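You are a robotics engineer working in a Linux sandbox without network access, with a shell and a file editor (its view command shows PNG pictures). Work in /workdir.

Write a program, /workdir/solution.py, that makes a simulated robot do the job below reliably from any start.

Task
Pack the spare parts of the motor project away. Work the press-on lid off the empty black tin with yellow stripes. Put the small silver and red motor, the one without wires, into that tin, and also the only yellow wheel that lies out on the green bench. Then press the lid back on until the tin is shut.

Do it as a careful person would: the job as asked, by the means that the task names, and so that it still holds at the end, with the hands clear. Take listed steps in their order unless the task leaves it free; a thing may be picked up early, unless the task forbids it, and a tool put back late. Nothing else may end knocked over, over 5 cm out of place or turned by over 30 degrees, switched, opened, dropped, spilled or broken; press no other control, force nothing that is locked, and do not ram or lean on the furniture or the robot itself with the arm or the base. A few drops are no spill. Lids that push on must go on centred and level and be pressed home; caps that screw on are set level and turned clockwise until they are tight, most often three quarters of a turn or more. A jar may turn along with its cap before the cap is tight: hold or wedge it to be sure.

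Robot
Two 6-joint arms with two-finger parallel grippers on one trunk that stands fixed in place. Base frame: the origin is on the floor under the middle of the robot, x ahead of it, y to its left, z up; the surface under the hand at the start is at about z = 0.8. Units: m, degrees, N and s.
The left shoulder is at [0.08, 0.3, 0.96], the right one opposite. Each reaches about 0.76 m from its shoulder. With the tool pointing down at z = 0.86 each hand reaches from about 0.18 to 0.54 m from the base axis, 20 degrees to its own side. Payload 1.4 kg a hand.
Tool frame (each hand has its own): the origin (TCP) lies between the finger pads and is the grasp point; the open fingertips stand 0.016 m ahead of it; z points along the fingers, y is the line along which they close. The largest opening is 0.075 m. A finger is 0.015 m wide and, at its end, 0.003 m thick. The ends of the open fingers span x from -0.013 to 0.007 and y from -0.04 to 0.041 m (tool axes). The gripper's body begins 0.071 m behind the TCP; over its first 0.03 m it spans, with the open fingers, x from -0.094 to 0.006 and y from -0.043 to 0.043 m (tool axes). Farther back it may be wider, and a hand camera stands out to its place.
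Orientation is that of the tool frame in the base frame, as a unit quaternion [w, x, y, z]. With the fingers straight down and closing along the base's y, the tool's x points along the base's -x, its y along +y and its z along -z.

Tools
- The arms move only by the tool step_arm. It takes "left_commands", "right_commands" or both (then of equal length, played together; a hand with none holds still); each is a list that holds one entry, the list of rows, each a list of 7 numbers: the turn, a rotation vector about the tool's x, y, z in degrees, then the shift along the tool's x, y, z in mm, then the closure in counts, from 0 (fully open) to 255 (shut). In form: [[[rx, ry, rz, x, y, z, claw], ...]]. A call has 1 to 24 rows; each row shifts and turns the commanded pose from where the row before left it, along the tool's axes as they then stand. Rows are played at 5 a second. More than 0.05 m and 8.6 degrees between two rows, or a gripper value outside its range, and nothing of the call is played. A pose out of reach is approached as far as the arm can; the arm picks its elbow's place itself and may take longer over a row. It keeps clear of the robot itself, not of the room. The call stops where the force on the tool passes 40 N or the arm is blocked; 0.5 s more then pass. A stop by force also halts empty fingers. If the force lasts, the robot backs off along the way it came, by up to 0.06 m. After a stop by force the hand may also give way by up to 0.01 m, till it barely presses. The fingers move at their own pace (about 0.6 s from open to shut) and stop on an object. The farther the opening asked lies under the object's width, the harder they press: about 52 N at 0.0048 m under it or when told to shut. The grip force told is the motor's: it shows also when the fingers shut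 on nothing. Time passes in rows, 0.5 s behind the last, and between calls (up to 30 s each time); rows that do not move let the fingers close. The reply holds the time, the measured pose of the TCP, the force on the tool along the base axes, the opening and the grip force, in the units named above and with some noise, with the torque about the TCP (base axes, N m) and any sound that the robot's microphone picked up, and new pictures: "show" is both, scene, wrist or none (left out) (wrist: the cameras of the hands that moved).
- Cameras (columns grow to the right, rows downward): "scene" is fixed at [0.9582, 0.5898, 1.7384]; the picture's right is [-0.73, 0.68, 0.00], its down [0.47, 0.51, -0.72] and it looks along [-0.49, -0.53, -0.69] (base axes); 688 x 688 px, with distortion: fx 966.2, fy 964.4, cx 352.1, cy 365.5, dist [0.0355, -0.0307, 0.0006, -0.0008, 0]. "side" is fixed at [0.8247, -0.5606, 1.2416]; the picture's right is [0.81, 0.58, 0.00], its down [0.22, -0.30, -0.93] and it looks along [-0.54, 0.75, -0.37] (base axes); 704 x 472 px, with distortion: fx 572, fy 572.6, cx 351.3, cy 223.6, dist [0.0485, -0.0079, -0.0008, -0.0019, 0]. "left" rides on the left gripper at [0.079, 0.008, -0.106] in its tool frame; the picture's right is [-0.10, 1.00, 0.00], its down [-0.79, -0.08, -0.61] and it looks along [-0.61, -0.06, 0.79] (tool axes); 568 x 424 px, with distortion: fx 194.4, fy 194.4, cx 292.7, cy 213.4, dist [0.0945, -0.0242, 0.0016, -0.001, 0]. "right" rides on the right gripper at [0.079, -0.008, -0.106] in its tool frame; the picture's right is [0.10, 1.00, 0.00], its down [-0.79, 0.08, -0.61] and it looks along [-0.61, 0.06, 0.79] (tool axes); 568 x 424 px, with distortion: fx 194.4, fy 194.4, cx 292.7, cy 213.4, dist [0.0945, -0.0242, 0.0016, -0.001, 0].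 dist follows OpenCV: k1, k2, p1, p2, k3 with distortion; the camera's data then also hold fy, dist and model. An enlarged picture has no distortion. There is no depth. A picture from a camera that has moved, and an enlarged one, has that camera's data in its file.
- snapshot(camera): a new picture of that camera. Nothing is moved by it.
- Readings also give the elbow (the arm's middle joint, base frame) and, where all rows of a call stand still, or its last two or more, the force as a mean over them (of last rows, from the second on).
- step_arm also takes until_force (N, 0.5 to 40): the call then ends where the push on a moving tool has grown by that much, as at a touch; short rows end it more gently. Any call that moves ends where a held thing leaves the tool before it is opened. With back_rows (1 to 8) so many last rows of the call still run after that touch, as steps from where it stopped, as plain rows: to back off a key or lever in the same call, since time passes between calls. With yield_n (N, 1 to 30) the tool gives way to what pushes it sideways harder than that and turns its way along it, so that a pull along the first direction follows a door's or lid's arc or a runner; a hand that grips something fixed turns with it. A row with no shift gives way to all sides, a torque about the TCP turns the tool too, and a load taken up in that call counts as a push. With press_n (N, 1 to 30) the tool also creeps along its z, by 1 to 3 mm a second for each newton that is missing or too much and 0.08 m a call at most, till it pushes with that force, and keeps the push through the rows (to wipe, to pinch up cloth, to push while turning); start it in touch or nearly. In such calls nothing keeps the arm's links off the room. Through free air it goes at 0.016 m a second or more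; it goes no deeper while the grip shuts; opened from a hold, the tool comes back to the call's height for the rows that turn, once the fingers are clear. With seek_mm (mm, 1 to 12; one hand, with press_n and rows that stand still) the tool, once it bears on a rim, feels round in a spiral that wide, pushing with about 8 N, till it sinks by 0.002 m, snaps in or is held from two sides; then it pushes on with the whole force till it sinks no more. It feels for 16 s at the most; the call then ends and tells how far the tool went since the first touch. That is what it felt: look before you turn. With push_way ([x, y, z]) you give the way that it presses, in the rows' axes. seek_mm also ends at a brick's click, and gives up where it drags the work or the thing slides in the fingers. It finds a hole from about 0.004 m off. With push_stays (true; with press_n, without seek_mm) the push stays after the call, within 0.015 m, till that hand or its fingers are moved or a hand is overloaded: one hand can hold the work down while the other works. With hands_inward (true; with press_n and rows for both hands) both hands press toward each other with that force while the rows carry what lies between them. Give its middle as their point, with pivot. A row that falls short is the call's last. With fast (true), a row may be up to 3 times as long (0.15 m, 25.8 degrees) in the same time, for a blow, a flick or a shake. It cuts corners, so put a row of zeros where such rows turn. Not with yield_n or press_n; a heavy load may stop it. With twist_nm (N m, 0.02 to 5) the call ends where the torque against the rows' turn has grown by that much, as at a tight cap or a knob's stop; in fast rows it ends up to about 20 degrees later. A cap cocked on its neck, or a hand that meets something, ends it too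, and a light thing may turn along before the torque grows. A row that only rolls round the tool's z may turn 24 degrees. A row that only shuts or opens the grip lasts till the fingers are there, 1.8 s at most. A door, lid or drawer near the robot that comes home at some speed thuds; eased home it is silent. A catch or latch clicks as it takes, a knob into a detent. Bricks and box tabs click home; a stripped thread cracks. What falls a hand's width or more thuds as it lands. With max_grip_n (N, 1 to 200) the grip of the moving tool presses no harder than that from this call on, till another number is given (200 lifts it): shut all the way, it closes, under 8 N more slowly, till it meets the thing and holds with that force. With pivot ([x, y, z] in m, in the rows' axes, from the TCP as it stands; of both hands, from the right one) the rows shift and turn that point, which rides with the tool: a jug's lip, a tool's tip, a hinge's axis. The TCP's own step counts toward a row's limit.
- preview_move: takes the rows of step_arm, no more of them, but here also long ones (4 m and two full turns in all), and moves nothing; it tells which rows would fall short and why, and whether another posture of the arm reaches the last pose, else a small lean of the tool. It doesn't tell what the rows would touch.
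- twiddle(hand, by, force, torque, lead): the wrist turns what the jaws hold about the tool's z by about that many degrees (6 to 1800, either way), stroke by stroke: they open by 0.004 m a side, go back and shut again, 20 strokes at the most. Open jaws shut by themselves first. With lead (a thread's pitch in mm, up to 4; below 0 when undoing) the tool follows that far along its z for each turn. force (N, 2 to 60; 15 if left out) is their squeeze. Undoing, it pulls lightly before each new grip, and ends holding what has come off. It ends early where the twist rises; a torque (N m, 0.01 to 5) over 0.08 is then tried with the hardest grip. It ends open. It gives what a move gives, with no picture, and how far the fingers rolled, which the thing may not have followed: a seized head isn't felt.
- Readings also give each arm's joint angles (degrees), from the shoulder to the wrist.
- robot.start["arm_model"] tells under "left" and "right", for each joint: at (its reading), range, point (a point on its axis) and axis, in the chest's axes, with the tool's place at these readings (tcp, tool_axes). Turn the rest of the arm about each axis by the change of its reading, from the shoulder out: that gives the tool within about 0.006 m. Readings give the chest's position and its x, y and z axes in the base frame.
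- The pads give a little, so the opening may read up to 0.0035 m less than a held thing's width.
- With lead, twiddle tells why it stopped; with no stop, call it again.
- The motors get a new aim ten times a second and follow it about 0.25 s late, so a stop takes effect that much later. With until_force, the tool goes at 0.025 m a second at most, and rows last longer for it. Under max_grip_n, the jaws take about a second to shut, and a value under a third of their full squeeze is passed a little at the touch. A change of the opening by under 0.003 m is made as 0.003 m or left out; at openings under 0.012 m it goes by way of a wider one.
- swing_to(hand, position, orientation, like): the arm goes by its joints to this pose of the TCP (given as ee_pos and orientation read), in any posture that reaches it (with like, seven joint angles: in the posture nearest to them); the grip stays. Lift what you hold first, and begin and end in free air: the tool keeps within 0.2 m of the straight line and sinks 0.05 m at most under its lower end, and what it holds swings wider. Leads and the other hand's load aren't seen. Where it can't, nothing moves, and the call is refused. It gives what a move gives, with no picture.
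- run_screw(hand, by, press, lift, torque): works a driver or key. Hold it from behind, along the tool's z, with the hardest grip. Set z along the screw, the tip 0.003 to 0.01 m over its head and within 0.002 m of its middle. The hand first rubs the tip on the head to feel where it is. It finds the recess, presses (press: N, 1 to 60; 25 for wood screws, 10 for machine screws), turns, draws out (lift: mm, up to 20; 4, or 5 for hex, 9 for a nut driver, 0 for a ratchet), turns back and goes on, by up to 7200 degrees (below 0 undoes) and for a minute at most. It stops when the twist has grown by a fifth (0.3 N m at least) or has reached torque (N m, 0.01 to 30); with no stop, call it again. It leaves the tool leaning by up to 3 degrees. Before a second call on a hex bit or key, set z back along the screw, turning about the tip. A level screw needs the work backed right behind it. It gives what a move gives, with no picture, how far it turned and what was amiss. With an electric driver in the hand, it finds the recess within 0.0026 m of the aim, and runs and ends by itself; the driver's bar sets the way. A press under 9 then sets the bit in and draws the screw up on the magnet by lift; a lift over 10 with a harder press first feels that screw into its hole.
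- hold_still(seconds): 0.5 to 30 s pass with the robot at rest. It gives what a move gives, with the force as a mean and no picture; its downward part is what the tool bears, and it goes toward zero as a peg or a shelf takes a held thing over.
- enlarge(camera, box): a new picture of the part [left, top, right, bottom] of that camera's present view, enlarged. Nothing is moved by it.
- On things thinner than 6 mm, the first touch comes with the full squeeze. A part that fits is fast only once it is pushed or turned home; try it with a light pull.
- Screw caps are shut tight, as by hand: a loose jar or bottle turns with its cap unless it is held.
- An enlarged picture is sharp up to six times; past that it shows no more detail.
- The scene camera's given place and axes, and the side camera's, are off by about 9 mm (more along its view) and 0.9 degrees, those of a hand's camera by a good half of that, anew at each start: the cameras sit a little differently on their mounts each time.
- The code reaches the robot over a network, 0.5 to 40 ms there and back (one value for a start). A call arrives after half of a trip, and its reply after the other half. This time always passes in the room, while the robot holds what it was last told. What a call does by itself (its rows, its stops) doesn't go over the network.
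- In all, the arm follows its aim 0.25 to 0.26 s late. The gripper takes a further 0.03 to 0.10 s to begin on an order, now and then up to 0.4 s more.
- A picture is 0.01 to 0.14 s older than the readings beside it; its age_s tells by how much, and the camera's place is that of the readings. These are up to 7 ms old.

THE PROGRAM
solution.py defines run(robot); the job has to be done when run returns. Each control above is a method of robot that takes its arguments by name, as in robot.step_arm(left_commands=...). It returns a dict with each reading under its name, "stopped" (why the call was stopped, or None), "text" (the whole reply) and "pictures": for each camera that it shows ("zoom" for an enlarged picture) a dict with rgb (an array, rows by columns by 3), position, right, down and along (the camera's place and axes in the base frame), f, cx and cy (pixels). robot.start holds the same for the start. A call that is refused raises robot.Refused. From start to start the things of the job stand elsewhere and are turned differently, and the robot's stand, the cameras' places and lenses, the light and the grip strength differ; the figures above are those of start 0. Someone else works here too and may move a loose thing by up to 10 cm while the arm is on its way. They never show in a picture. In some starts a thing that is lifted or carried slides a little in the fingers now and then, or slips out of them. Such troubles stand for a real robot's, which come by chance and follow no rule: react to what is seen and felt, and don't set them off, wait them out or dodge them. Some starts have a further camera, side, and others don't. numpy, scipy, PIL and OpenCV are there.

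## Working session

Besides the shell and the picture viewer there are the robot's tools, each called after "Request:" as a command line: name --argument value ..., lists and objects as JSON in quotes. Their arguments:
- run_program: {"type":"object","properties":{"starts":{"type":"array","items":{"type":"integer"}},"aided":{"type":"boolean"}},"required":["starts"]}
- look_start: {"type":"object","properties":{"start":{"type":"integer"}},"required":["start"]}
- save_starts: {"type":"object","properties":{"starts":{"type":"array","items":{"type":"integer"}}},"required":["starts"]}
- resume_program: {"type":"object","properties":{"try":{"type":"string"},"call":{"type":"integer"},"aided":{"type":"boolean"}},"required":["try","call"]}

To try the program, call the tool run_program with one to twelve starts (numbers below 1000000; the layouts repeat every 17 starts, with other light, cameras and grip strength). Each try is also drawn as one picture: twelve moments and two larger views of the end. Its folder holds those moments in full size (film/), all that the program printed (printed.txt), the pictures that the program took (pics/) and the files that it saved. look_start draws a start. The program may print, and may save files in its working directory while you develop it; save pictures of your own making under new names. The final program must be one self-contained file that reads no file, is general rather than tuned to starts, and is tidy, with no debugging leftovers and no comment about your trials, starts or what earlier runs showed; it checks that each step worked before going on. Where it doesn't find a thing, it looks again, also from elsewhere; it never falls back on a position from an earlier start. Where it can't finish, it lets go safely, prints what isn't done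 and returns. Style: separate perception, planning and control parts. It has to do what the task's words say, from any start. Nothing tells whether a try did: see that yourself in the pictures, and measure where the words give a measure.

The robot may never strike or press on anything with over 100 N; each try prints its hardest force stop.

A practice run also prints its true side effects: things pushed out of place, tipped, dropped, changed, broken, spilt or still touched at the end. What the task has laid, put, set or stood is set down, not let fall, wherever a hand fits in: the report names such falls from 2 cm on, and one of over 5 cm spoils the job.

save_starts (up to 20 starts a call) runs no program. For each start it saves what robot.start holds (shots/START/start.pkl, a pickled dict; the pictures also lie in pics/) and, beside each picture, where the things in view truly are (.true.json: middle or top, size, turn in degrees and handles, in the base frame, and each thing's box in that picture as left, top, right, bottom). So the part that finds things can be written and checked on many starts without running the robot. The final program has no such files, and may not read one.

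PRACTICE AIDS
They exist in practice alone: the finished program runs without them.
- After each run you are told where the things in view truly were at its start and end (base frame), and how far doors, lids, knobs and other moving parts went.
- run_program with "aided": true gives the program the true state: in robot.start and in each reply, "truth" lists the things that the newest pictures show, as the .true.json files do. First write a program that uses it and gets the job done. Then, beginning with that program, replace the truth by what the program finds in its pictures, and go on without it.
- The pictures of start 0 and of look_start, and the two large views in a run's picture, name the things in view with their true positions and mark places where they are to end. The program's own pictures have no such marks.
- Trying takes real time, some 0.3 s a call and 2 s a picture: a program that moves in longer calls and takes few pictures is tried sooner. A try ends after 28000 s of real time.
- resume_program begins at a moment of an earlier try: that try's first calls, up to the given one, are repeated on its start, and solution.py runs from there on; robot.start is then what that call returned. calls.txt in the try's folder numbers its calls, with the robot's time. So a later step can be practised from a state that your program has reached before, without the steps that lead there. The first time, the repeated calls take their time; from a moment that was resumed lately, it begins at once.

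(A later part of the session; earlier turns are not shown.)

Request:
run_program --starts '[200,201,202,203,204,205,206,207,208,209,210,211]' --aided false

```text
start 200: the program ran to its end; ended at 203 s after 206 calls; force stops 0; side effects: none; picture: runs/041_start200/film.png
truly, at the start (base frame, m): empty wax polish tin middle [0.338, 0.078, 0.835], turned 163.0 degrees; spare motor middle [0.465, -0.102, 0.808], turned -90.0 degrees; push-on toy wheel middle [0.474, 0.262, 0.803], turned -37.0 degrees; red spare motor shaft middle [0.465, -0.121, 0.807], turned to 0.0 degrees (shut 0.0, open 360.0); wood offcut middle [0.58, -0.39, 0.805], turned -75.0 degrees; lid middle [0.338, 0.078, 0.873], turned 163.0 degrees; lolly stick middle [0.553, 0.475, 0.801], turned -92.0 degrees; white motor lead middle [0.614, -0.202, 0.809]; wood offcut middle [0.565, -0.48, 0.805], turned -35.0 degrees; sawn pine block middle [0.65, -0.335, 0.81], turned 5.0 degrees; blue motor lead middle [0.633, -0.206, 0.809]; lolly stick middle [0.575, 0.49, 0.801], turned -87.0 degrees; wired motor middle [0.625, -0.173, 0.808], turned 90.0 degrees; hot glue stick middle [0.629, 0.431, 0.803], turned -171.0 degrees; hot glue stick middle [0.646, 0.415, 0.803], turned 177.0 degrees; hot glue stick middle [0.667, 0.42, 0.803], turned 4.0 degrees
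truly, at the end (base frame, m): empty wax polish tin middle [0.338, 0.077, 0.835], turned 162.0 degrees; wood offcut middle [0.58, -0.39, 0.805], turned -75.0 degrees; lolly stick middle [0.553, 0.475, 0.801], turned -92.0 degrees; wood offcut middle [0.565, -0.48, 0.805], turned -35.0 degrees; lid middle [0.338, 0.077, 0.873], turned 174.0 degrees; lolly stick middle [0.575, 0.49, 0.801], turned -87.0 degrees; hot glue stick middle [0.629, 0.431, 0.803], turned -171.0 degrees; sawn pine block middle [0.65, -0.335, 0.81], turned 5.0 degrees; hot glue stick middle [0.646, 0.415, 0.803], turned 177.0 degrees; sanding block middle [0.61, -0.58, 0.815], turned -10.0 degrees; hot glue stick middle [0.667, 0.42, 0.803], turned 4.0 degrees; wired motor middle [0.625, -0.173, 0.808], turned 90.0 degrees; wood offcut middle [0.675, -0.47, 0.804], turned 5.0 degrees; red push-in terminal middle [0.707, -0.259, 0.809], turned to 0.0 degrees (shut 0.0, open 90.0); black push-in terminal middle [0.707, -0.241, 0.809], turned to 0.0 degrees (shut 0.0, open 90.0); plywood base board middle [0.61, 0.65, 0.804], turned -86.0 degrees
truly, parts that move: red spare motor shaft turns from 0 (shut) to 360 (open) degrees: 0 at the start, 0 to 0 on the way, -0 at the end; red push-in terminal turns from 0 (shut) to 90 (open) degrees: 0 at the start, 0 to 0 on the way, 0 at the end; black push-in terminal turns from 0 (shut) to 90 (open) degrees: 0 at the start, 0 to 0 on the way, 0 at the end; battery box switch slides from 0 (shut) to 8 (open) mm: -0 at the start, -0 to -0 on the way, -0 at the end
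The parts are packed and the tin is shut.

start 201: the program ran to its end; ended at 237 s after 234 calls; force stops 0; side effects: none; picture: runs/041_start201/film.png
truly, at the start (base frame, m): empty wax polish tin middle [0.387, 0.078, 0.835], turned 1.0 degrees; spare motor middle [0.515, -0.102, 0.808], turned -90.0 degrees; push-on toy wheel middle [0.481, 0.235, 0.803], turned -160.0 degrees; lid middle [0.387, 0.078, 0.873], turned 1.0 degrees; red spare motor shaft middle [0.515, -0.121, 0.807], turned to 0.0 degrees (shut 0.0, open 360.0); wood offcut middle [0.63, -0.39, 0.805], turned -75.0 degrees; lolly stick middle [0.603, 0.475, 0.801], turned -92.0 degrees; wood offcut middle [0.615, -0.48, 0.805], turned -35.0 degrees; white motor lead middle [0.664, -0.202, 0.809]; lolly stick middle [0.625, 0.49, 0.801], turned -87.0 degrees; blue motor lead middle [0.683, -0.206, 0.809]; sawn pine block middle [0.7, -0.335, 0.81], turned 5.0 degrees; wired motor middle [0.675, -0.173, 0.808], turned 90.0 degrees; red push-in terminal middle [0.757, -0.259, 0.809], turned to 0.0 degrees (shut 0.0, open 90.0); toy phone bottle middle [0.668, 0.047, 0.81], turned 87.0 degrees; black push-in terminal middle [0.757, -0.241, 0.809], turned to 0.0 degrees (shut 0.0, open 90.0)
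truly, at the end (base frame, m): empty wax polish tin middle [0.386, 0.079, 0.835], turned 1.0 degrees; lid middle [0.386, 0.079, 0.873], turned 1.0 degrees; lolly stick middle [0.603, 0.475, 0.801], turned -92.0 degrees; wood offcut middle [0.63, -0.39, 0.805], turned -75.0 degrees; wood offcut middle [0.615, -0.48, 0.805], turned -35.0 degrees; lolly stick middle [0.625, 0.49, 0.801], turned -87.0 degrees; hot glue stick middle [0.679, 0.431, 0.803], turned -171.0 degrees; hot glue stick middle [0.696, 0.415, 0.803], turned 177.0 degrees; sawn pine block middle [0.7, -0.335, 0.81], turned 5.0 degrees; hot glue stick middle [0.717, 0.42, 0.803], turned 4.0 degrees; sanding block middle [0.66, -0.58, 0.815], turned -10.0 degrees; wired motor middle [0.675, -0.173, 0.808], turned 90.0 degrees; wood offcut middle [0.725, -0.47, 0.804], turned 5.0 degrees
truly, parts that move: red spare motor shaft turns from 0 (shut) to 360 (open) degrees: 0 at the start, -0.2 to 0 on the way, -0.2 at the end; red push-in terminal turns from 0 (shut) to 90 (open) degrees: 0 at the start, 0 to 0 on the way, 0 at the end; black push-in terminal turns from 0 (shut) to 90 (open) degrees: 0 at the start, 0 to 0 on the way, 0 at the end; pinwheel pin turns from 0 (shut) to 360 (open) degrees: 0 at the start, 0 to 0 on the way, 0 at the end; wired motor shaft turns from 0 (shut) to 360 (open) degrees: 0 at the start, 0 to 0 on the way, 0 at the end; battery box switch slides from 0 (shut) to 8 (open) mm: -0 at the start, -0 to -0 on the way, -0 at the end
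Setback: the motor is not where it was
The parts are packed and the tin is shut.

start 202: the program ran to its end; ended at 233 s after 243 calls; force stops 0; side effects: none; picture: runs/041_start202/film.png
truly, at the start (base frame, m): empty wax polish tin middle [0.471, 0.061, 0.835], turned 35.0 degrees; spare motor middle [0.415, -0.102, 0.808], turned -90.0 degrees; push-on toy wheel middle [0.43, 0.313, 0.803], turned -123.0 degrees; wood offcut middle [0.53, -0.39, 0.805], turned -75.0 degrees; white motor lead middle [0.564, -0.202, 0.809]; sawn pine block middle [0.6, -0.335, 0.81], turned 5.0 degrees; lolly stick middle [0.503, 0.475, 0.801], turned -92.0 degrees; blue motor lead middle [0.583, -0.206, 0.809]; wood offcut middle [0.515, -0.48, 0.805], turned -35.0 degrees; wired motor middle [0.575, -0.173, 0.808], turned 90.0 degrees; hot glue stick middle [0.579, 0.431, 0.803], turned -171.0 degrees; lolly stick middle [0.525, 0.49, 0.801], turned -87.0 degrees; hot glue stick middle [0.596, 0.415, 0.803], turned 177.0 degrees; lid middle [0.471, 0.061, 0.873], turned 35.0 degrees; hot glue stick middle [0.617, 0.42, 0.803], turned 4.0 degrees; red push-in terminal middle [0.657, -0.259, 0.809], turned to 0.0 degrees (shut 0.0, open 90.0)
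truly, at the end (base frame, m): empty wax polish tin middle [0.472, 0.06, 0.835], turned 33.0 degrees; wood offcut middle [0.53, -0.39, 0.805], turned -75.0 degrees; lolly stick middle [0.503, 0.475, 0.801], turned -92.0 degrees; wood offcut middle [0.515, -0.48, 0.805], turned -35.0 degrees; lolly stick middle [0.525, 0.49, 0.801], turned -87.0 degrees; hot glue stick middle [0.579, 0.431, 0.803], turned -171.0 degrees; sawn pine block middle [0.6, -0.335, 0.81], turned 5.0 degrees; hot glue stick middle [0.596, 0.415, 0.803], turned 177.0 degrees; white motor lead middle [0.564, -0.202, 0.809]; hot glue stick middle [0.617, 0.42, 0.803], turned 4.0 degrees; blue motor lead middle [0.583, -0.206, 0.809]; sanding block middle [0.56, -0.58, 0.815], turned -10.0 degrees; wood offcut middle [0.625, -0.47, 0.804], turned 5.0 degrees; wired motor middle [0.575, -0.173, 0.808], turned 90.0 degrees; lid middle [0.472, 0.06, 0.873], turned 31.0 degrees; red push-in terminal middle [0.657, -0.259, 0.809], turned to 0.0 degrees (shut 0.0, open 90.0)
truly, parts that move: red push-in terminal turns from 0 (shut) to 90 (open) degrees: 0 at the start, 0 to 0 on the way, 0 at the end; black push-in terminal turns from 0 (shut) to 90 (open) degrees: 0 at the start, 0 to 0 on the way, 0 at the end; battery box switch slides from 0 (shut) to 8 (open) mm: -0 at the start, -0 to -0 on the way, -0 at the end; red spare motor shaft turns from 0 (shut) to 360 (open) degrees: 0 at the start, 0 to 0 on the way, -0 at the end; pinwheel pin turns from 0 (shut) to 360 (open) degrees: 0 at the start, 0 to 0 on the way, 0 at the end; wired motor shaft turns from 0 (shut) to 360 (open) degrees: 0 at the start, 0 to 0 on the way, 0 at the end
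The parts are packed and the tin is shut.

start 203: the program ran to its end; ended at 269 s after 376 calls; force stops 0; side effects: none; picture: runs/041_start203/film.png
truly, at the start (base frame, m): empty wax polish tin middle [0.481, 0.085, 0.835], turned -42.0 degrees; spare motor middle [0.465, -0.102, 0.808], turned -90.0 degrees; push-on toy wheel middle [0.399, 0.147, 0.803], turned -174.0 degrees; wood offcut middle [0.58, -0.39, 0.805], turned -75.0 degrees; lid middle [0.481, 0.085, 0.873], turned -42.0 degrees; lolly stick middle [0.553, 0.475, 0.801], turned -92.0 degrees; white motor lead middle [0.614, -0.202, 0.809]; wood offcut middle [0.565, -0.48, 0.805], turned -35.0 degrees; sawn pine block middle [0.65, -0.335, 0.81], turned 5.0 degrees; blue motor lead middle [0.633, -0.206, 0.809]; wired motor middle [0.625, -0.173, 0.808], turned 90.0 degrees; lolly stick middle [0.575, 0.49, 0.801], turned -87.0 degrees; hot glue stick middle [0.629, 0.431, 0.803], turned -171.0 degrees; wired motor shaft middle [0.625, -0.154, 0.807], turned to 0.0 degrees (shut 0.0, open 360.0); hot glue stick middle [0.646, 0.415, 0.803], turned 177.0 degrees; hot glue stick middle [0.667, 0.42, 0.803], turned 4.0 degrees
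truly, at the end (base frame, m): empty wax polish tin middle [0.481, 0.085, 0.835], turned -42.0 degrees; spare motor middle [0.459, 0.031, 0.808], turned 63.0 degrees; push-on toy wheel middle [0.399, 0.147, 0.803], turned -174.0 degrees; lolly stick middle [0.553, 0.475, 0.801], turned -92.0 degrees; wood offcut middle [0.58, -0.39, 0.805], turned -75.0 degrees; wood offcut middle [0.565, -0.48, 0.805], turned -35.0 degrees; lolly stick middle [0.575, 0.49, 0.801], turned -87.0 degrees; hot glue stick middle [0.629, 0.431, 0.803], turned -171.0 degrees; sawn pine block middle [0.65, -0.335, 0.81], turned 5.0 degrees; hot glue stick middle [0.646, 0.415, 0.803], turned 177.0 degrees; white motor lead middle [0.614, -0.202, 0.809]; lid middle [0.34, 0.041, 0.802], turned -57.0 degrees; hot glue stick middle [0.667, 0.42, 0.803], turned 4.0 degrees; blue motor lead middle [0.633, -0.206, 0.809]; sanding block middle [0.61, -0.58, 0.815], turned -10.0 degrees; wired motor middle [0.625, -0.173, 0.808], turned 90.0 degrees
truly, parts that move: wired motor shaft turns from 0 (shut) to 360 (open) degrees: 0 at the start, 0 to 0 on the way, 0 at the end; red push-in terminal turns from 0 (shut) to 90 (open) degrees: 0 at the start, 0 to 0 on the way, 0 at the end; black push-in terminal turns from 0 (shut) to 90 (open) degrees: 0 at the start, 0 to 0 on the way, 0 at the end; red spare motor shaft turns from 0 (shut) to 360 (open) degrees: 0 at the start, 0 to 0 on the way, 0 at the end; pinwheel pin turns from 0 (shut) to 360 (open) degrees: 0 at the start, 0 to 0 on the way, 0 at the end; battery box switch slides from 0 (shut) to 8 (open) mm: -0 at the start, -0 to -0 on the way, -0 at the end
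Setback: the right arm was stopped: stopped in row 14 (right hand): the held thing left the tool; the commanded pose is now the measured one
Setback: the motor is not where it was
Setback: the motor is not where it was
Setback: the motor is not where it was
Setback: the motor is not where it was
Setback: the motor is not where it was
Setback: the motor is not where it was
Setback: the motor is not where it was
Setback: the motor is not where it was
Setback: the motor is not where it was
Not done: putting the motor in, putting the wheel in, pressing the lid on

start 204: the program ran to its end; ended at 259 s after 269 calls; force stops 0; side effects: none; picture: runs/041_start204/film.png
truly, at the start (base frame, m): empty wax polish tin middle [0.455, 0.015, 0.835], turned -75.0 degrees; spare motor middle [0.515, -0.152, 0.808], turned -90.0 degrees; push-on toy wheel middle [0.524, 0.12, 0.803], turned -104.0 degrees; red spare motor shaft middle [0.515, -0.171, 0.807], turned to 0.0 degrees (shut 0.0, open 360.0); lolly stick middle [0.603, 0.425, 0.801], turned -92.0 degrees; white motor lead middle [0.664, -0.252, 0.809]; wood offcut middle [0.63, -0.44, 0.805], turned -75.0 degrees; lolly stick middle [0.625, 0.44, 0.801], turned -87.0 degrees; lid middle [0.455, 0.015, 0.873], turned -75.0 degrees; wired motor middle [0.675, -0.223, 0.808], turned 90.0 degrees; hot glue stick middle [0.679, 0.381, 0.803], turned -171.0 degrees; hot glue stick middle [0.696, 0.365, 0.803], turned 177.0 degrees; sawn pine block middle [0.7, -0.385, 0.81], turned 5.0 degrees; wood offcut middle [0.615, -0.53, 0.805], turned -35.0 degrees; ringed propeller middle [0.669, -0.083, 0.816], turned -90.0 degrees; pinwheel pin middle [0.669, -0.083, 0.816], turned to 0.0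 degrees (shut 0.0, open 360.0)
truly, at the end (base frame, m): empty wax polish tin middle [0.456, 0.015, 0.835], turned -74.0 degrees; lolly stick middle [0.603, 0.425, 0.801], turned -92.0 degrees; lolly stick middle [0.625, 0.44, 0.801], turned -87.0 degrees; wood offcut middle [0.63, -0.44, 0.805], turned -75.0 degrees; wood offcut middle [0.615, -0.53, 0.805], turned -35.0 degrees; hot glue stick middle [0.679, 0.381, 0.803], turned -171.0 degrees; lid middle [0.456, 0.015, 0.873], turned -64.0 degrees; hot glue stick middle [0.696, 0.365, 0.803], turned 177.0 degrees; sawn pine block middle [0.7, -0.385, 0.81], turned 5.0 degrees; wired motor middle [0.675, -0.223, 0.808], turned 90.0 degrees; hot glue stick middle [0.717, 0.37, 0.803], turned 4.0 degrees; plywood base board middle [0.66, 0.6, 0.804], turned -86.0 degrees; sanding block middle [0.66, -0.63, 0.815], turned -10.0 degrees
truly, parts that move: red spare motor shaft turns from 0 (shut) to 360 (open) degrees: 0 at the start, 0 to 0 on the way, 0 at the end; pinwheel pin turns from 0 (shut) to 360 (open) degrees: 0 at the start, 0 to 0 on the way, 0 at the end; black push-in terminal turns from 0 (shut) to 90 (open) degrees: 0 at the start, 0 to 0 on the way, 0 at the end; red push-in terminal turns from 0 (shut) to 90 (open) degrees: 0 at the start, 0 to 0 on the way, 0 at the end; wired motor shaft turns from 0 (shut) to 360 (open) degrees: 0 at the start, 0 to 0 on the way, 0 at the end; battery box switch slides from 0 (shut) to 8 (open) mm: -0 at the start, -0 to -0 on the way, -0 at the end
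The parts are packed and the tin is shut.

start 205: the program ran to its end; ended at 1116 s after 1387 calls; force stops 0; side effects: tin wax tipped; tin wax was pushed out of place; picture: runs/041_start205/film.png
truly, at the start (base frame, m): empty wax polish tin middle [0.416, -0.048, 0.835], turned 78.0 degrees; spare motor middle [0.515, -0.102, 0.808], turned -90.0 degrees; push-on toy wheel middle [0.561, 0.326, 0.803], turned 132.0 degrees; lid middle [0.416, -0.048, 0.873], turned 78.0 degrees; lolly stick middle [0.603, 0.475, 0.801], turned -92.0 degrees; white motor lead middle [0.664, -0.202, 0.809]; lolly stick middle [0.625, 0.49, 0.801], turned -87.0 degrees; blue motor lead middle [0.683, -0.206, 0.809]; sawn pine block middle [0.7, -0.335, 0.81], turned 5.0 degrees; wired motor middle [0.675, -0.173, 0.808], turned 90.0 degrees; hot glue stick middle [0.679, 0.431, 0.803], turned -171.0 degrees; hot glue stick middle [0.696, 0.415, 0.803], turned 177.0 degrees; hot glue stick middle [0.717, 0.42, 0.803], turned 4.0 degrees; red push-in terminal middle [0.757, -0.259, 0.809], turned to 0.0 degrees (shut 0.0, open 90.0); black push-in terminal middle [0.757, -0.241, 0.809], turned to 0.0 degrees (shut 0.0, open 90.0); toy phone bottle middle [0.668, 0.047, 0.81], turned 87.0 degrees
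truly, at the end (base frame, m): empty wax polish tin middle [0.404, -0.036, 0.851], turned 86.0 degrees; spare motor middle [0.515, -0.102, 0.808], turned -90.0 degrees; push-on toy wheel middle [0.561, 0.326, 0.803], turned 132.0 degrees; lolly stick middle [0.603, 0.475, 0.801], turned -92.0 degrees; wood offcut middle [0.63, -0.39, 0.805], turned -75.0 degrees; wood offcut middle [0.615, -0.48, 0.805], turned -35.0 degrees; lolly stick middle [0.625, 0.49, 0.801], turned -87.0 degrees; lid middle [0.378, -0.025, 0.875], turned 86.0 degrees; hot glue stick middle [0.679, 0.431, 0.803], turned -171.0 degrees; hot glue stick middle [0.696, 0.415, 0.803], turned 177.0 degrees; sawn pine block middle [0.7, -0.335, 0.81], turned 5.0 degrees; hot glue stick middle [0.717, 0.42, 0.803], turned 4.0 degrees; sanding block middle [0.66, -0.58, 0.815], turned -10.0 degrees; wired motor middle [0.675, -0.173, 0.808], turned 90.0 degrees; wood offcut middle [0.725, -0.47, 0.804], turned 5.0 degrees
truly, parts that move: red push-in terminal turns from 0 (shut) to 90 (open) degrees: 0 at the start, 0 to 0 on the way, 0 at the end; black push-in terminal turns from 0 (shut) to 90 (open) degrees: 0 at the start, 0 to 0 on the way, 0 at the end; battery box switch slides from 0 (shut) to 8 (open) mm: -0 at the start, -0 to -0 on the way, -0 at the end; pinwheel pin turns from 0 (shut) to 360 (open) degrees: 0 at the start, 0 to 0 on the way, 0 at the end; red spare motor shaft turns from 0 (shut) to 360 (open) degrees: 0 at the start, 0 to 0 on the way, 0 at the end; wired motor shaft turns from 0 (shut) to 360 (open) degrees: 0 at the start, 0 to 0 on the way, 0 at the end
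Setback: the tin is not where it was
Setback: the tin is nowhere to be seen
Setback: the tin is nowhere to be seen
Setback: the tin is nowhere to be seen
Setback: the tin is nowhere to be seen
Setback: the tin is nowhere to be seen
Setback: the tin is nowhere to be seen
Setback: the tin is nowhere to be seen
Setback: the tin is nowhere to be seen
Setback: the tin is nowhere to be seen
Not done: taking the lid off, putting the motor in, putting the wheel in, pressing the lid on

start 206: the program ran to its end; ended at 192 s after 209 calls; force stops 0; side effects: none; picture: runs/041_start206/film.png
truly, at the start (base frame, m): empty wax polish tin middle [0.468, 0.175, 0.835], turned -108.0 degrees; spare motor middle [0.465, -0.102, 0.808], turned -90.0 degrees; push-on toy wheel middle [0.386, 0.205, 0.803], turned -153.0 degrees; lid middle [0.468, 0.175, 0.873], turned -108.0 degrees; wood offcut middle [0.58, -0.39, 0.805], turned -75.0 degrees; lolly stick middle [0.553, 0.475, 0.801], turned -92.0 degrees; white motor lead middle [0.614, -0.202, 0.809]; wood offcut middle [0.565, -0.48, 0.805], turned -35.0 degrees; blue motor lead middle [0.633, -0.206, 0.809]; sawn pine block middle [0.65, -0.335, 0.81], turned 5.0 degrees; wired motor middle [0.625, -0.173, 0.808], turned 90.0 degrees; lolly stick middle [0.575, 0.49, 0.801], turned -87.0 degrees; hot glue stick middle [0.629, 0.431, 0.803], turned -171.0 degrees; hot glue stick middle [0.646, 0.415, 0.803], turned 177.0 degrees; hot glue stick middle [0.667, 0.42, 0.803], turned 4.0 degrees; red push-in terminal middle [0.707, -0.259, 0.809], turned to 0.0 degrees (shut 0.0, open 90.0)
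truly, at the end (base frame, m): empty wax polish tin middle [0.468, 0.175, 0.835], turned -108.0 degrees; lid middle [0.468, 0.175, 0.873], turned -99.0 degrees; lolly stick middle [0.553, 0.475, 0.801], turned -92.0 degrees; wood offcut middle [0.58, -0.39, 0.805], turned -75.0 degrees; wood offcut middle [0.565, -0.48, 0.805], turned -35.0 degrees; lolly stick middle [0.575, 0.49, 0.801], turned -87.0 degrees; hot glue stick middle [0.629, 0.431, 0.803], turned -171.0 degrees; hot glue stick middle [0.646, 0.415, 0.803], turned 177.0 degrees; sawn pine block middle [0.65, -0.335, 0.81], turned 5.0 degrees; white motor lead middle [0.614, -0.202, 0.809]; hot glue stick middle [0.667, 0.42, 0.803], turned 4.0 degrees; blue motor lead middle [0.633, -0.206, 0.809]; sanding block middle [0.61, -0.58, 0.815], turned -10.0 degrees; wired motor middle [0.625, -0.173, 0.808], turned 90.0 degrees; wood offcut middle [0.675, -0.47, 0.804], turned 5.0 degrees; red push-in terminal middle [0.707, -0.259, 0.809], turned to 0.0 degrees (shut 0.0, open 90.0)
truly, parts that move: red push-in terminal turns from 0 (shut) to 90 (open) degrees: 0 at the start, 0 to 0 on the way, 0 at the end; black push-in terminal turns from 0 (shut) to 90 (open) degrees: 0 at the start, 0 to 0 on the way, 0 at the end; battery box switch slides from 0 (shut) to 8 (open) mm: -0 at the start, -0 to -0 on the way, -0 at the end; red spare motor shaft turns from 0 (shut) to 360 (open) degrees: 0 at the start, 0 to 0 on the way, 0 at the end; pinwheel pin turns from 0 (shut) to 360 (open) degrees: 0 at the start, 0 to 0 on the way, 0 at the end
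The parts are packed and the tin is shut.

start 207: the program ran to its end; ended at 211 s after 214 calls; force stops 0; side effects: none; picture: runs/041_start207/film.png
truly, at the start (base frame, m): empty wax polish tin middle [0.398, 0.161, 0.835], turned 42.0 degrees; spare motor middle [0.415, -0.102, 0.808], turned -90.0 degrees; push-on toy wheel middle [0.464, 0.305, 0.803], turned -139.0 degrees; lid middle [0.398, 0.161, 0.873], turned 42.0 degrees; white motor lead middle [0.564, -0.202, 0.809]; sawn pine block middle [0.6, -0.335, 0.81], turned 5.0 degrees; lolly stick middle [0.503, 0.475, 0.801], turned -92.0 degrees; blue motor lead middle [0.583, -0.206, 0.809]; wood offcut middle [0.515, -0.48, 0.805], turned -35.0 degrees; wired motor middle [0.575, -0.173, 0.808], turned 90.0 degrees; hot glue stick middle [0.579, 0.431, 0.803], turned -171.0 degrees; lolly stick middle [0.525, 0.49, 0.801], turned -87.0 degrees; hot glue stick middle [0.596, 0.415, 0.803], turned 177.0 degrees; hot glue stick middle [0.617, 0.42, 0.803], turned 4.0 degrees; red push-in terminal middle [0.657, -0.259, 0.809], turned to 0.0 degrees (shut 0.0, open 90.0); black push-in terminal middle [0.657, -0.241, 0.809], turned to 0.0 degrees (shut 0.0, open 90.0)
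truly, at the end (base frame, m): empty wax polish tin middle [0.398, 0.161, 0.835], turned 41.0 degrees; lid middle [0.398, 0.161, 0.873], turned 39.0 degrees; wood offcut middle [0.53, -0.39, 0.805], turned -75.0 degrees; lolly stick middle [0.503, 0.475, 0.801], turned -92.0 degrees; wood offcut middle [0.515, -0.48, 0.805], turned -35.0 degrees; lolly stick middle [0.525, 0.49, 0.801], turned -87.0 degrees; hot glue stick middle [0.579, 0.431, 0.803], turned -171.0 degrees; sawn pine block middle [0.6, -0.335, 0.81], turned 5.0 degrees; hot glue stick middle [0.596, 0.415, 0.803], turned 177.0 degrees; white motor lead middle [0.564, -0.202, 0.809]; hot glue stick middle [0.617, 0.42, 0.803], turned 4.0 degrees; blue motor lead middle [0.583, -0.206, 0.809]; sanding block middle [0.56, -0.58, 0.815], turned -10.0 degrees; wood offcut middle [0.625, -0.47, 0.804], turned 5.0 degrees; wired motor middle [0.575, -0.173, 0.808], turned 90.0 degrees; red push-in terminal middle [0.657, -0.259, 0.809], turned to 0.0 degrees (shut 0.0, open 90.0)
truly, parts that move: red push-in terminal turns from 0 (shut) to 90 (open) degrees: 0 at the start, 0 to 0 on the way, 0 at the end; black push-in terminal turns from 0 (shut) to 90 (open) degrees: 0 at the start, 0 to 0 on the way, 0 at the end; battery box switch slides from 0 (shut) to 8 (open) mm: -0 at the start, -0 to -0 on the way, -0 at the end; red spare motor shaft turns from 0 (shut) to 360 (open) degrees: 0 at the start, 0 to 0 on the way, -0 at the end; pinwheel pin turns from 0 (shut) to 360 (open) degrees: 0 at the start, 0 to 0 on the way, 0 at the end; glue gun trigger slides from 0 (shut) to 12 (open) mm: -0 at the start, -0 to -0 on the way, -0 at the end; wired motor shaft turns from 0 (shut) to 360 (open) degrees: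 0 at the start, 0 to 0 on the way, 0 at the end
The parts are packed and the tin is shut.

start 208: the program ran to its end; ended at 223 s after 237 calls; force stops 0; side effects: none; picture: runs/041_start208/film.png
truly, at the start (base frame, m): empty wax polish tin middle [0.389, 0.058, 0.835], turned 91.0 degrees; spare motor middle [0.415, -0.152, 0.808], turned -90.0 degrees; push-on toy wheel middle [0.403, 0.174, 0.803], turned -45.0 degrees; white motor lead middle [0.564, -0.252, 0.809]; lolly stick middle [0.503, 0.425, 0.801], turned -92.0 degrees; blue motor lead middle [0.583, -0.256, 0.809]; wood offcut middle [0.53, -0.44, 0.805], turned -75.0 degrees; wired motor middle [0.575, -0.223, 0.808], turned 90.0 degrees; lolly stick middle [0.525, 0.44, 0.801], turned -87.0 degrees; hot glue stick middle [0.579, 0.381, 0.803], turned -171.0 degrees; hot glue stick middle [0.596, 0.365, 0.803], turned 177.0 degrees; sawn pine block middle [0.6, -0.385, 0.81], turned 5.0 degrees; lid middle [0.389, 0.058, 0.873], turned 91.0 degrees; hot glue stick middle [0.617, 0.37, 0.803], turned 4.0 degrees; wood offcut middle [0.515, -0.53, 0.805], turned -35.0 degrees; black push-in terminal middle [0.657, -0.291, 0.809], turned to 0.0 degrees (shut 0.0, open 90.0)
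truly, at the end (base frame, m): empty wax polish tin middle [0.391, 0.056, 0.835], turned 87.0 degrees; lolly stick middle [0.503, 0.425, 0.801], turned -92.0 degrees; lolly stick middle [0.525, 0.44, 0.801], turned -87.0 degrees; wood offcut middle [0.515, -0.53, 0.805], turned -35.0 degrees; hot glue stick middle [0.579, 0.381, 0.803], turned -171.0 degrees; hot glue stick middle [0.596, 0.365, 0.803], turned 177.0 degrees; sawn pine block middle [0.6, -0.385, 0.81], turned 5.0 degrees; wired motor middle [0.575, -0.223, 0.808], turned 90.0 degrees; hot glue stick middle [0.617, 0.37, 0.803], turned 4.0 degrees; lid middle [0.391, 0.056, 0.873], turned 94.0 degrees; plywood base board middle [0.56, 0.6, 0.804], turned -86.0 degrees; wood offcut middle [0.625, -0.52, 0.804], turned 5.0 degrees; black push-in terminal middle [0.657, -0.291, 0.809], turned to 0.0 degrees (shut 0.0, open 90.0); sanding block middle [0.56, -0.63, 0.815], turned -10.0 degrees; battery box middle [0.689, -0.3, 0.813], turned -90.0 degrees; hot glue stick middle [0.7, 0.381, 0.82], turned 0.0 degrees
truly, parts that move: black push-in terminal turns from 0 (shut) to 90 (open) degrees: 0 at the start, 0 to 0 on the way, 0 at the end; battery box switch slides from 0 (shut) to 8 (open) mm: -0 at the start, -0 to -0 on the way, -0 at the end; pinwheel pin turns from 0 (shut) to 360 (open) degrees: 0 at the start, 0 to 0 on the way, 0 at the end; red spare motor shaft turns from 0 (shut) to 360 (open) degrees: 0 at the start, 0 to 0 on the way, 0 at the end; wired motor shaft turns from 0 (shut) to 360 (open) degrees: 0 at the start, 0 to 0 on the way, 0 at the end
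The parts are packed and the tin is shut.

start 209: the program ran to its end; ended at 233 s after 243 calls; force stops 0; side effects: none; picture: runs/041_start209/film.png
truly, at the start (base frame, m): empty wax polish tin middle [0.412, 0.15, 0.835], turned 4.0 degrees; spare motor middle [0.415, -0.102, 0.808], turned -90.0 degrees; push-on toy wheel middle [0.448, 0.243, 0.803], turned -22.0 degrees; lid middle [0.412, 0.15, 0.873], turned 4.0 degrees; wood offcut middle [0.53, -0.39, 0.805], turned -75.0 degrees; red spare motor shaft middle [0.415, -0.121, 0.807], turned to 0.0 degrees (shut 0.0, open 360.0); white motor lead middle [0.564, -0.202, 0.809]; sawn pine block middle [0.6, -0.335, 0.81], turned 5.0 degrees; lolly stick middle [0.503, 0.475, 0.801], turned -92.0 degrees; blue motor lead middle [0.583, -0.206, 0.809]; wood offcut middle [0.515, -0.48, 0.805], turned -35.0 degrees; wired motor middle [0.575, -0.173, 0.808], turned 90.0 degrees; lolly stick middle [0.525, 0.49, 0.801], turned -87.0 degrees; hot glue stick middle [0.596, 0.415, 0.803], turned 177.0 degrees; hot glue stick middle [0.617, 0.42, 0.803], turned 4.0 degrees; red push-in terminal middle [0.657, -0.259, 0.809], turned to 0.0 degrees (shut 0.0, open 90.0)
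truly, at the end (base frame, m): empty wax polish tin middle [0.413, 0.149, 0.835], turned 7.0 degrees; lid middle [0.413, 0.149, 0.873], turned 14.0 degrees; wood offcut middle [0.53, -0.39, 0.805], turned -75.0 degrees; lolly stick middle [0.503, 0.475, 0.801], turned -92.0 degrees; wood offcut middle [0.515, -0.48, 0.805], turned -35.0 degrees; lolly stick middle [0.525, 0.49, 0.801], turned -87.0 degrees; hot glue stick middle [0.579, 0.431, 0.803], turned -171.0 degrees; sawn pine block middle [0.6, -0.335, 0.81], turned 5.0 degrees; hot glue stick middle [0.596, 0.415, 0.803], turned 177.0 degrees; hot glue stick middle [0.617, 0.42, 0.803], turned 4.0 degrees; blue motor lead middle [0.583, -0.206, 0.809]; sanding block middle [0.56, -0.58, 0.815], turned -10.0 degrees; wired motor middle [0.575, -0.173, 0.808], turned 90.0 degrees; wood offcut middle [0.625, -0.47, 0.804], turned 5.0 degrees; red push-in terminal middle [0.657, -0.259, 0.809], turned to 0.0 degrees (shut 0.0, open 90.0); black push-in terminal middle [0.657, -0.241, 0.809], turned to 0.0 degrees (shut 0.0, open 90.0)
truly, parts that move: red spare motor shaft turns from 0 (shut) to 360 (open) degrees: 0 at the start, 0 to 0 on the way, 0 at the end; red push-in terminal turns from 0 (shut) to 90 (open) degrees: 0 at the start, 0 to 0 on the way, 0 at the end; black push-in terminal turns from 0 (shut) to 90 (open) degrees: 0 at the start, 0 to 0 on the way, 0 at the end; pinwheel pin turns from 0 (shut) to 360 (open) degrees: 0 at the start, 0 to 0 on the way, 0 at the end; glue gun trigger slides from 0 (shut) to 12 (open) mm: -0 at the start, -0 to -0 on the way, -0 at the end; battery box switch slides from 0 (shut) to 8 (open) mm: -0 at the start, -0 to -0 on the way, -0 at the end; wired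 motor shaft turns from 0 (shut) to 360 (open) degrees: 0 at the start, 0 to 0 on the way, 0 at the end
The parts are packed and the tin is shut.

start 210: the program ran to its end; ended at 255 s after 257 calls; force stops 0; side effects: none; picture: runs/041_start210/film.png
truly, at the start (base frame, m): empty wax polish tin middle [0.393, -0.05, 0.835], turned 11.0 degrees; spare motor middle [0.465, -0.102, 0.808], turned -90.0 degrees; push-on toy wheel middle [0.524, 0.163, 0.803], turned 3.0 degrees; wood offcut middle [0.58, -0.39, 0.805], turned -75.0 degrees; lid middle [0.393, -0.05, 0.873], turned 11.0 degrees; lolly stick middle [0.553, 0.475, 0.801], turned -92.0 degrees; white motor lead middle [0.614, -0.202, 0.809]; wood offcut middle [0.565, -0.48, 0.805], turned -35.0 degrees; blue motor lead middle [0.633, -0.206, 0.809]; sawn pine block middle [0.65, -0.335, 0.81], turned 5.0 degrees; wired motor middle [0.625, -0.173, 0.808], turned 90.0 degrees; lolly stick middle [0.575, 0.49, 0.801], turned -87.0 degrees; hot glue stick middle [0.629, 0.431, 0.803], turned -171.0 degrees; wired motor shaft middle [0.625, -0.154, 0.807], turned to 0.0 degrees (shut 0.0, open 360.0); hot glue stick middle [0.646, 0.415, 0.803], turned 177.0 degrees; hot glue stick middle [0.667, 0.42, 0.803], turned 4.0 degrees
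truly, at the end (base frame, m): empty wax polish tin middle [0.393, -0.05, 0.835], turned 11.0 degrees; wood offcut middle [0.58, -0.39, 0.805], turned -75.0 degrees; lolly stick middle [0.553, 0.475, 0.801], turned -92.0 degrees; wood offcut middle [0.565, -0.48, 0.805], turned -35.0 degrees; lolly stick middle [0.575, 0.49, 0.801], turned -87.0 degrees; lid middle [0.393, -0.05, 0.873], turned 28.0 degrees; hot glue stick middle [0.629, 0.431, 0.803], turned -171.0 degrees; sawn pine block middle [0.65, -0.335, 0.81], turned 5.0 degrees; hot glue stick middle [0.646, 0.415, 0.803], turned 177.0 degrees; white motor lead middle [0.614, -0.202, 0.809]; blue motor lead middle [0.633, -0.206, 0.809]; sanding block middle [0.61, -0.58, 0.815], turned -10.0 degrees; hot glue stick middle [0.667, 0.42, 0.803], turned 4.0 degrees; wired motor middle [0.625, -0.173, 0.808], turned 90.0 degrees; wood offcut middle [0.675, -0.47, 0.804], turned 5.0 degrees; wired motor shaft middle [0.625, -0.154, 0.807], turned to 0.0 degrees (shut 0.0, open 360.0)
truly, parts that move: wired motor shaft turns from 0 (shut) to 360 (open) degrees: 0 at the start, 0 to 0 on the way, 0 at the end; red push-in terminal turns from 0 (shut) to 90 (open) degrees: 0 at the start, 0 to 0 on the way, 0 at the end; black push-in terminal turns from 0 (shut) to 90 (open) degrees: 0 at the start, 0 to 0 on the way, 0 at the end; battery box switch slides from 0 (shut) to 8 (open) mm: -0 at the start, -0 to -0 on the way, -0 at the end; red spare motor shaft turns from 0 (shut) to 360 (open) degrees: 0 at the start, 0 to 0 on the way, 0 at the end; pinwheel pin turns from 0 (shut) to 360 (open) degrees: 0 at the start, 0 to 0 on the way, 0 at the end
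The parts are packed and the tin is shut.

start 211: the program ran to its end; ended at 258 s after 261 calls; force stops 0; side effects: none; picture: runs/041_start211/film.png
truly, at the start (base frame, m): empty wax polish tin middle [0.437, 0.023, 0.835], turned 123.0 degrees; spare motor middle [0.515, -0.102, 0.808], turned -90.0 degrees; push-on toy wheel middle [0.479, 0.146, 0.803], turned -20.0 degrees; red spare motor shaft middle [0.515, -0.121, 0.807], turned to 0.0 degrees (shut 0.0, open 360.0); wood offcut middle [0.63, -0.39, 0.805], turned -75.0 degrees; lid middle [0.437, 0.023, 0.873], turned 123.0 degrees; lolly stick middle [0.603, 0.475, 0.801], turned -92.0 degrees; white motor lead middle [0.664, -0.202, 0.809]; wood offcut middle [0.615, -0.48, 0.805], turned -35.0 degrees; lolly stick middle [0.625, 0.49, 0.801], turned -87.0 degrees; blue motor lead middle [0.683, -0.206, 0.809]; sawn pine block middle [0.7, -0.335, 0.81], turned 5.0 degrees; wired motor middle [0.675, -0.173, 0.808], turned 90.0 degrees; hot glue stick middle [0.717, 0.42, 0.803], turned 4.0 degrees; red push-in terminal middle [0.757, -0.259, 0.809], turned to 0.0 degrees (shut 0.0, open 90.0); black push-in terminal middle [0.757, -0.241, 0.809], turned to 0.0 degrees (shut 0.0, open 90.0)
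truly, at the end (base frame, m): empty wax polish tin middle [0.436, 0.021, 0.835], turned 127.0 degrees; lolly stick middle [0.603, 0.475, 0.801], turned -92.0 degrees; wood offcut middle [0.63, -0.39, 0.805], turned -75.0 degrees; wood offcut middle [0.615, -0.48, 0.805], turned -35.0 degrees; lolly stick middle [0.625, 0.49, 0.801], turned -87.0 degrees; lid middle [0.436, 0.021, 0.873], turned 130.0 degrees; hot glue stick middle [0.679, 0.431, 0.803], turned -171.0 degrees; sawn pine block middle [0.7, -0.335, 0.81], turned 5.0 degrees; hot glue stick middle [0.696, 0.415, 0.803], turned 177.0 degrees; blue motor lead middle [0.683, -0.206, 0.809]; sanding block middle [0.66, -0.58, 0.815], turned -10.0 degrees; hot glue stick middle [0.717, 0.42, 0.803], turned 4.0 degrees; wired motor middle [0.675, -0.173, 0.808], turned 90.0 degrees; wood offcut middle [0.725, -0.47, 0.804], turned 5.0 degrees
truly, parts that move: red spare motor shaft turns from 0 (shut) to 360 (open) degrees: 0 at the start, 0 to 0 on the way, -0 at the end; red push-in terminal turns from 0 (shut) to 90 (open) degrees: 0 at the start, 0 to 0 on the way, 0 at the end; black push-in terminal turns from 0 (shut) to 90 (open) degrees: 0 at the start, 0 to 0 on the way, 0 at the end; pinwheel pin turns from 0 (shut) to 360 (open) degrees: 0 at the start, 0 to 0 on the way, 0 at the end; wired motor shaft turns from 0 (shut) to 360 (open) degrees: 0 at the start, 0 to 0 on the way, 0 at the end; battery box switch slides from 0 (shut) to 8 (open) mm: -0 at the start, -0 to -0 on the way, -0 at the end
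Setback: the motor is not where it was
The parts are packed and the tin is shut.
```

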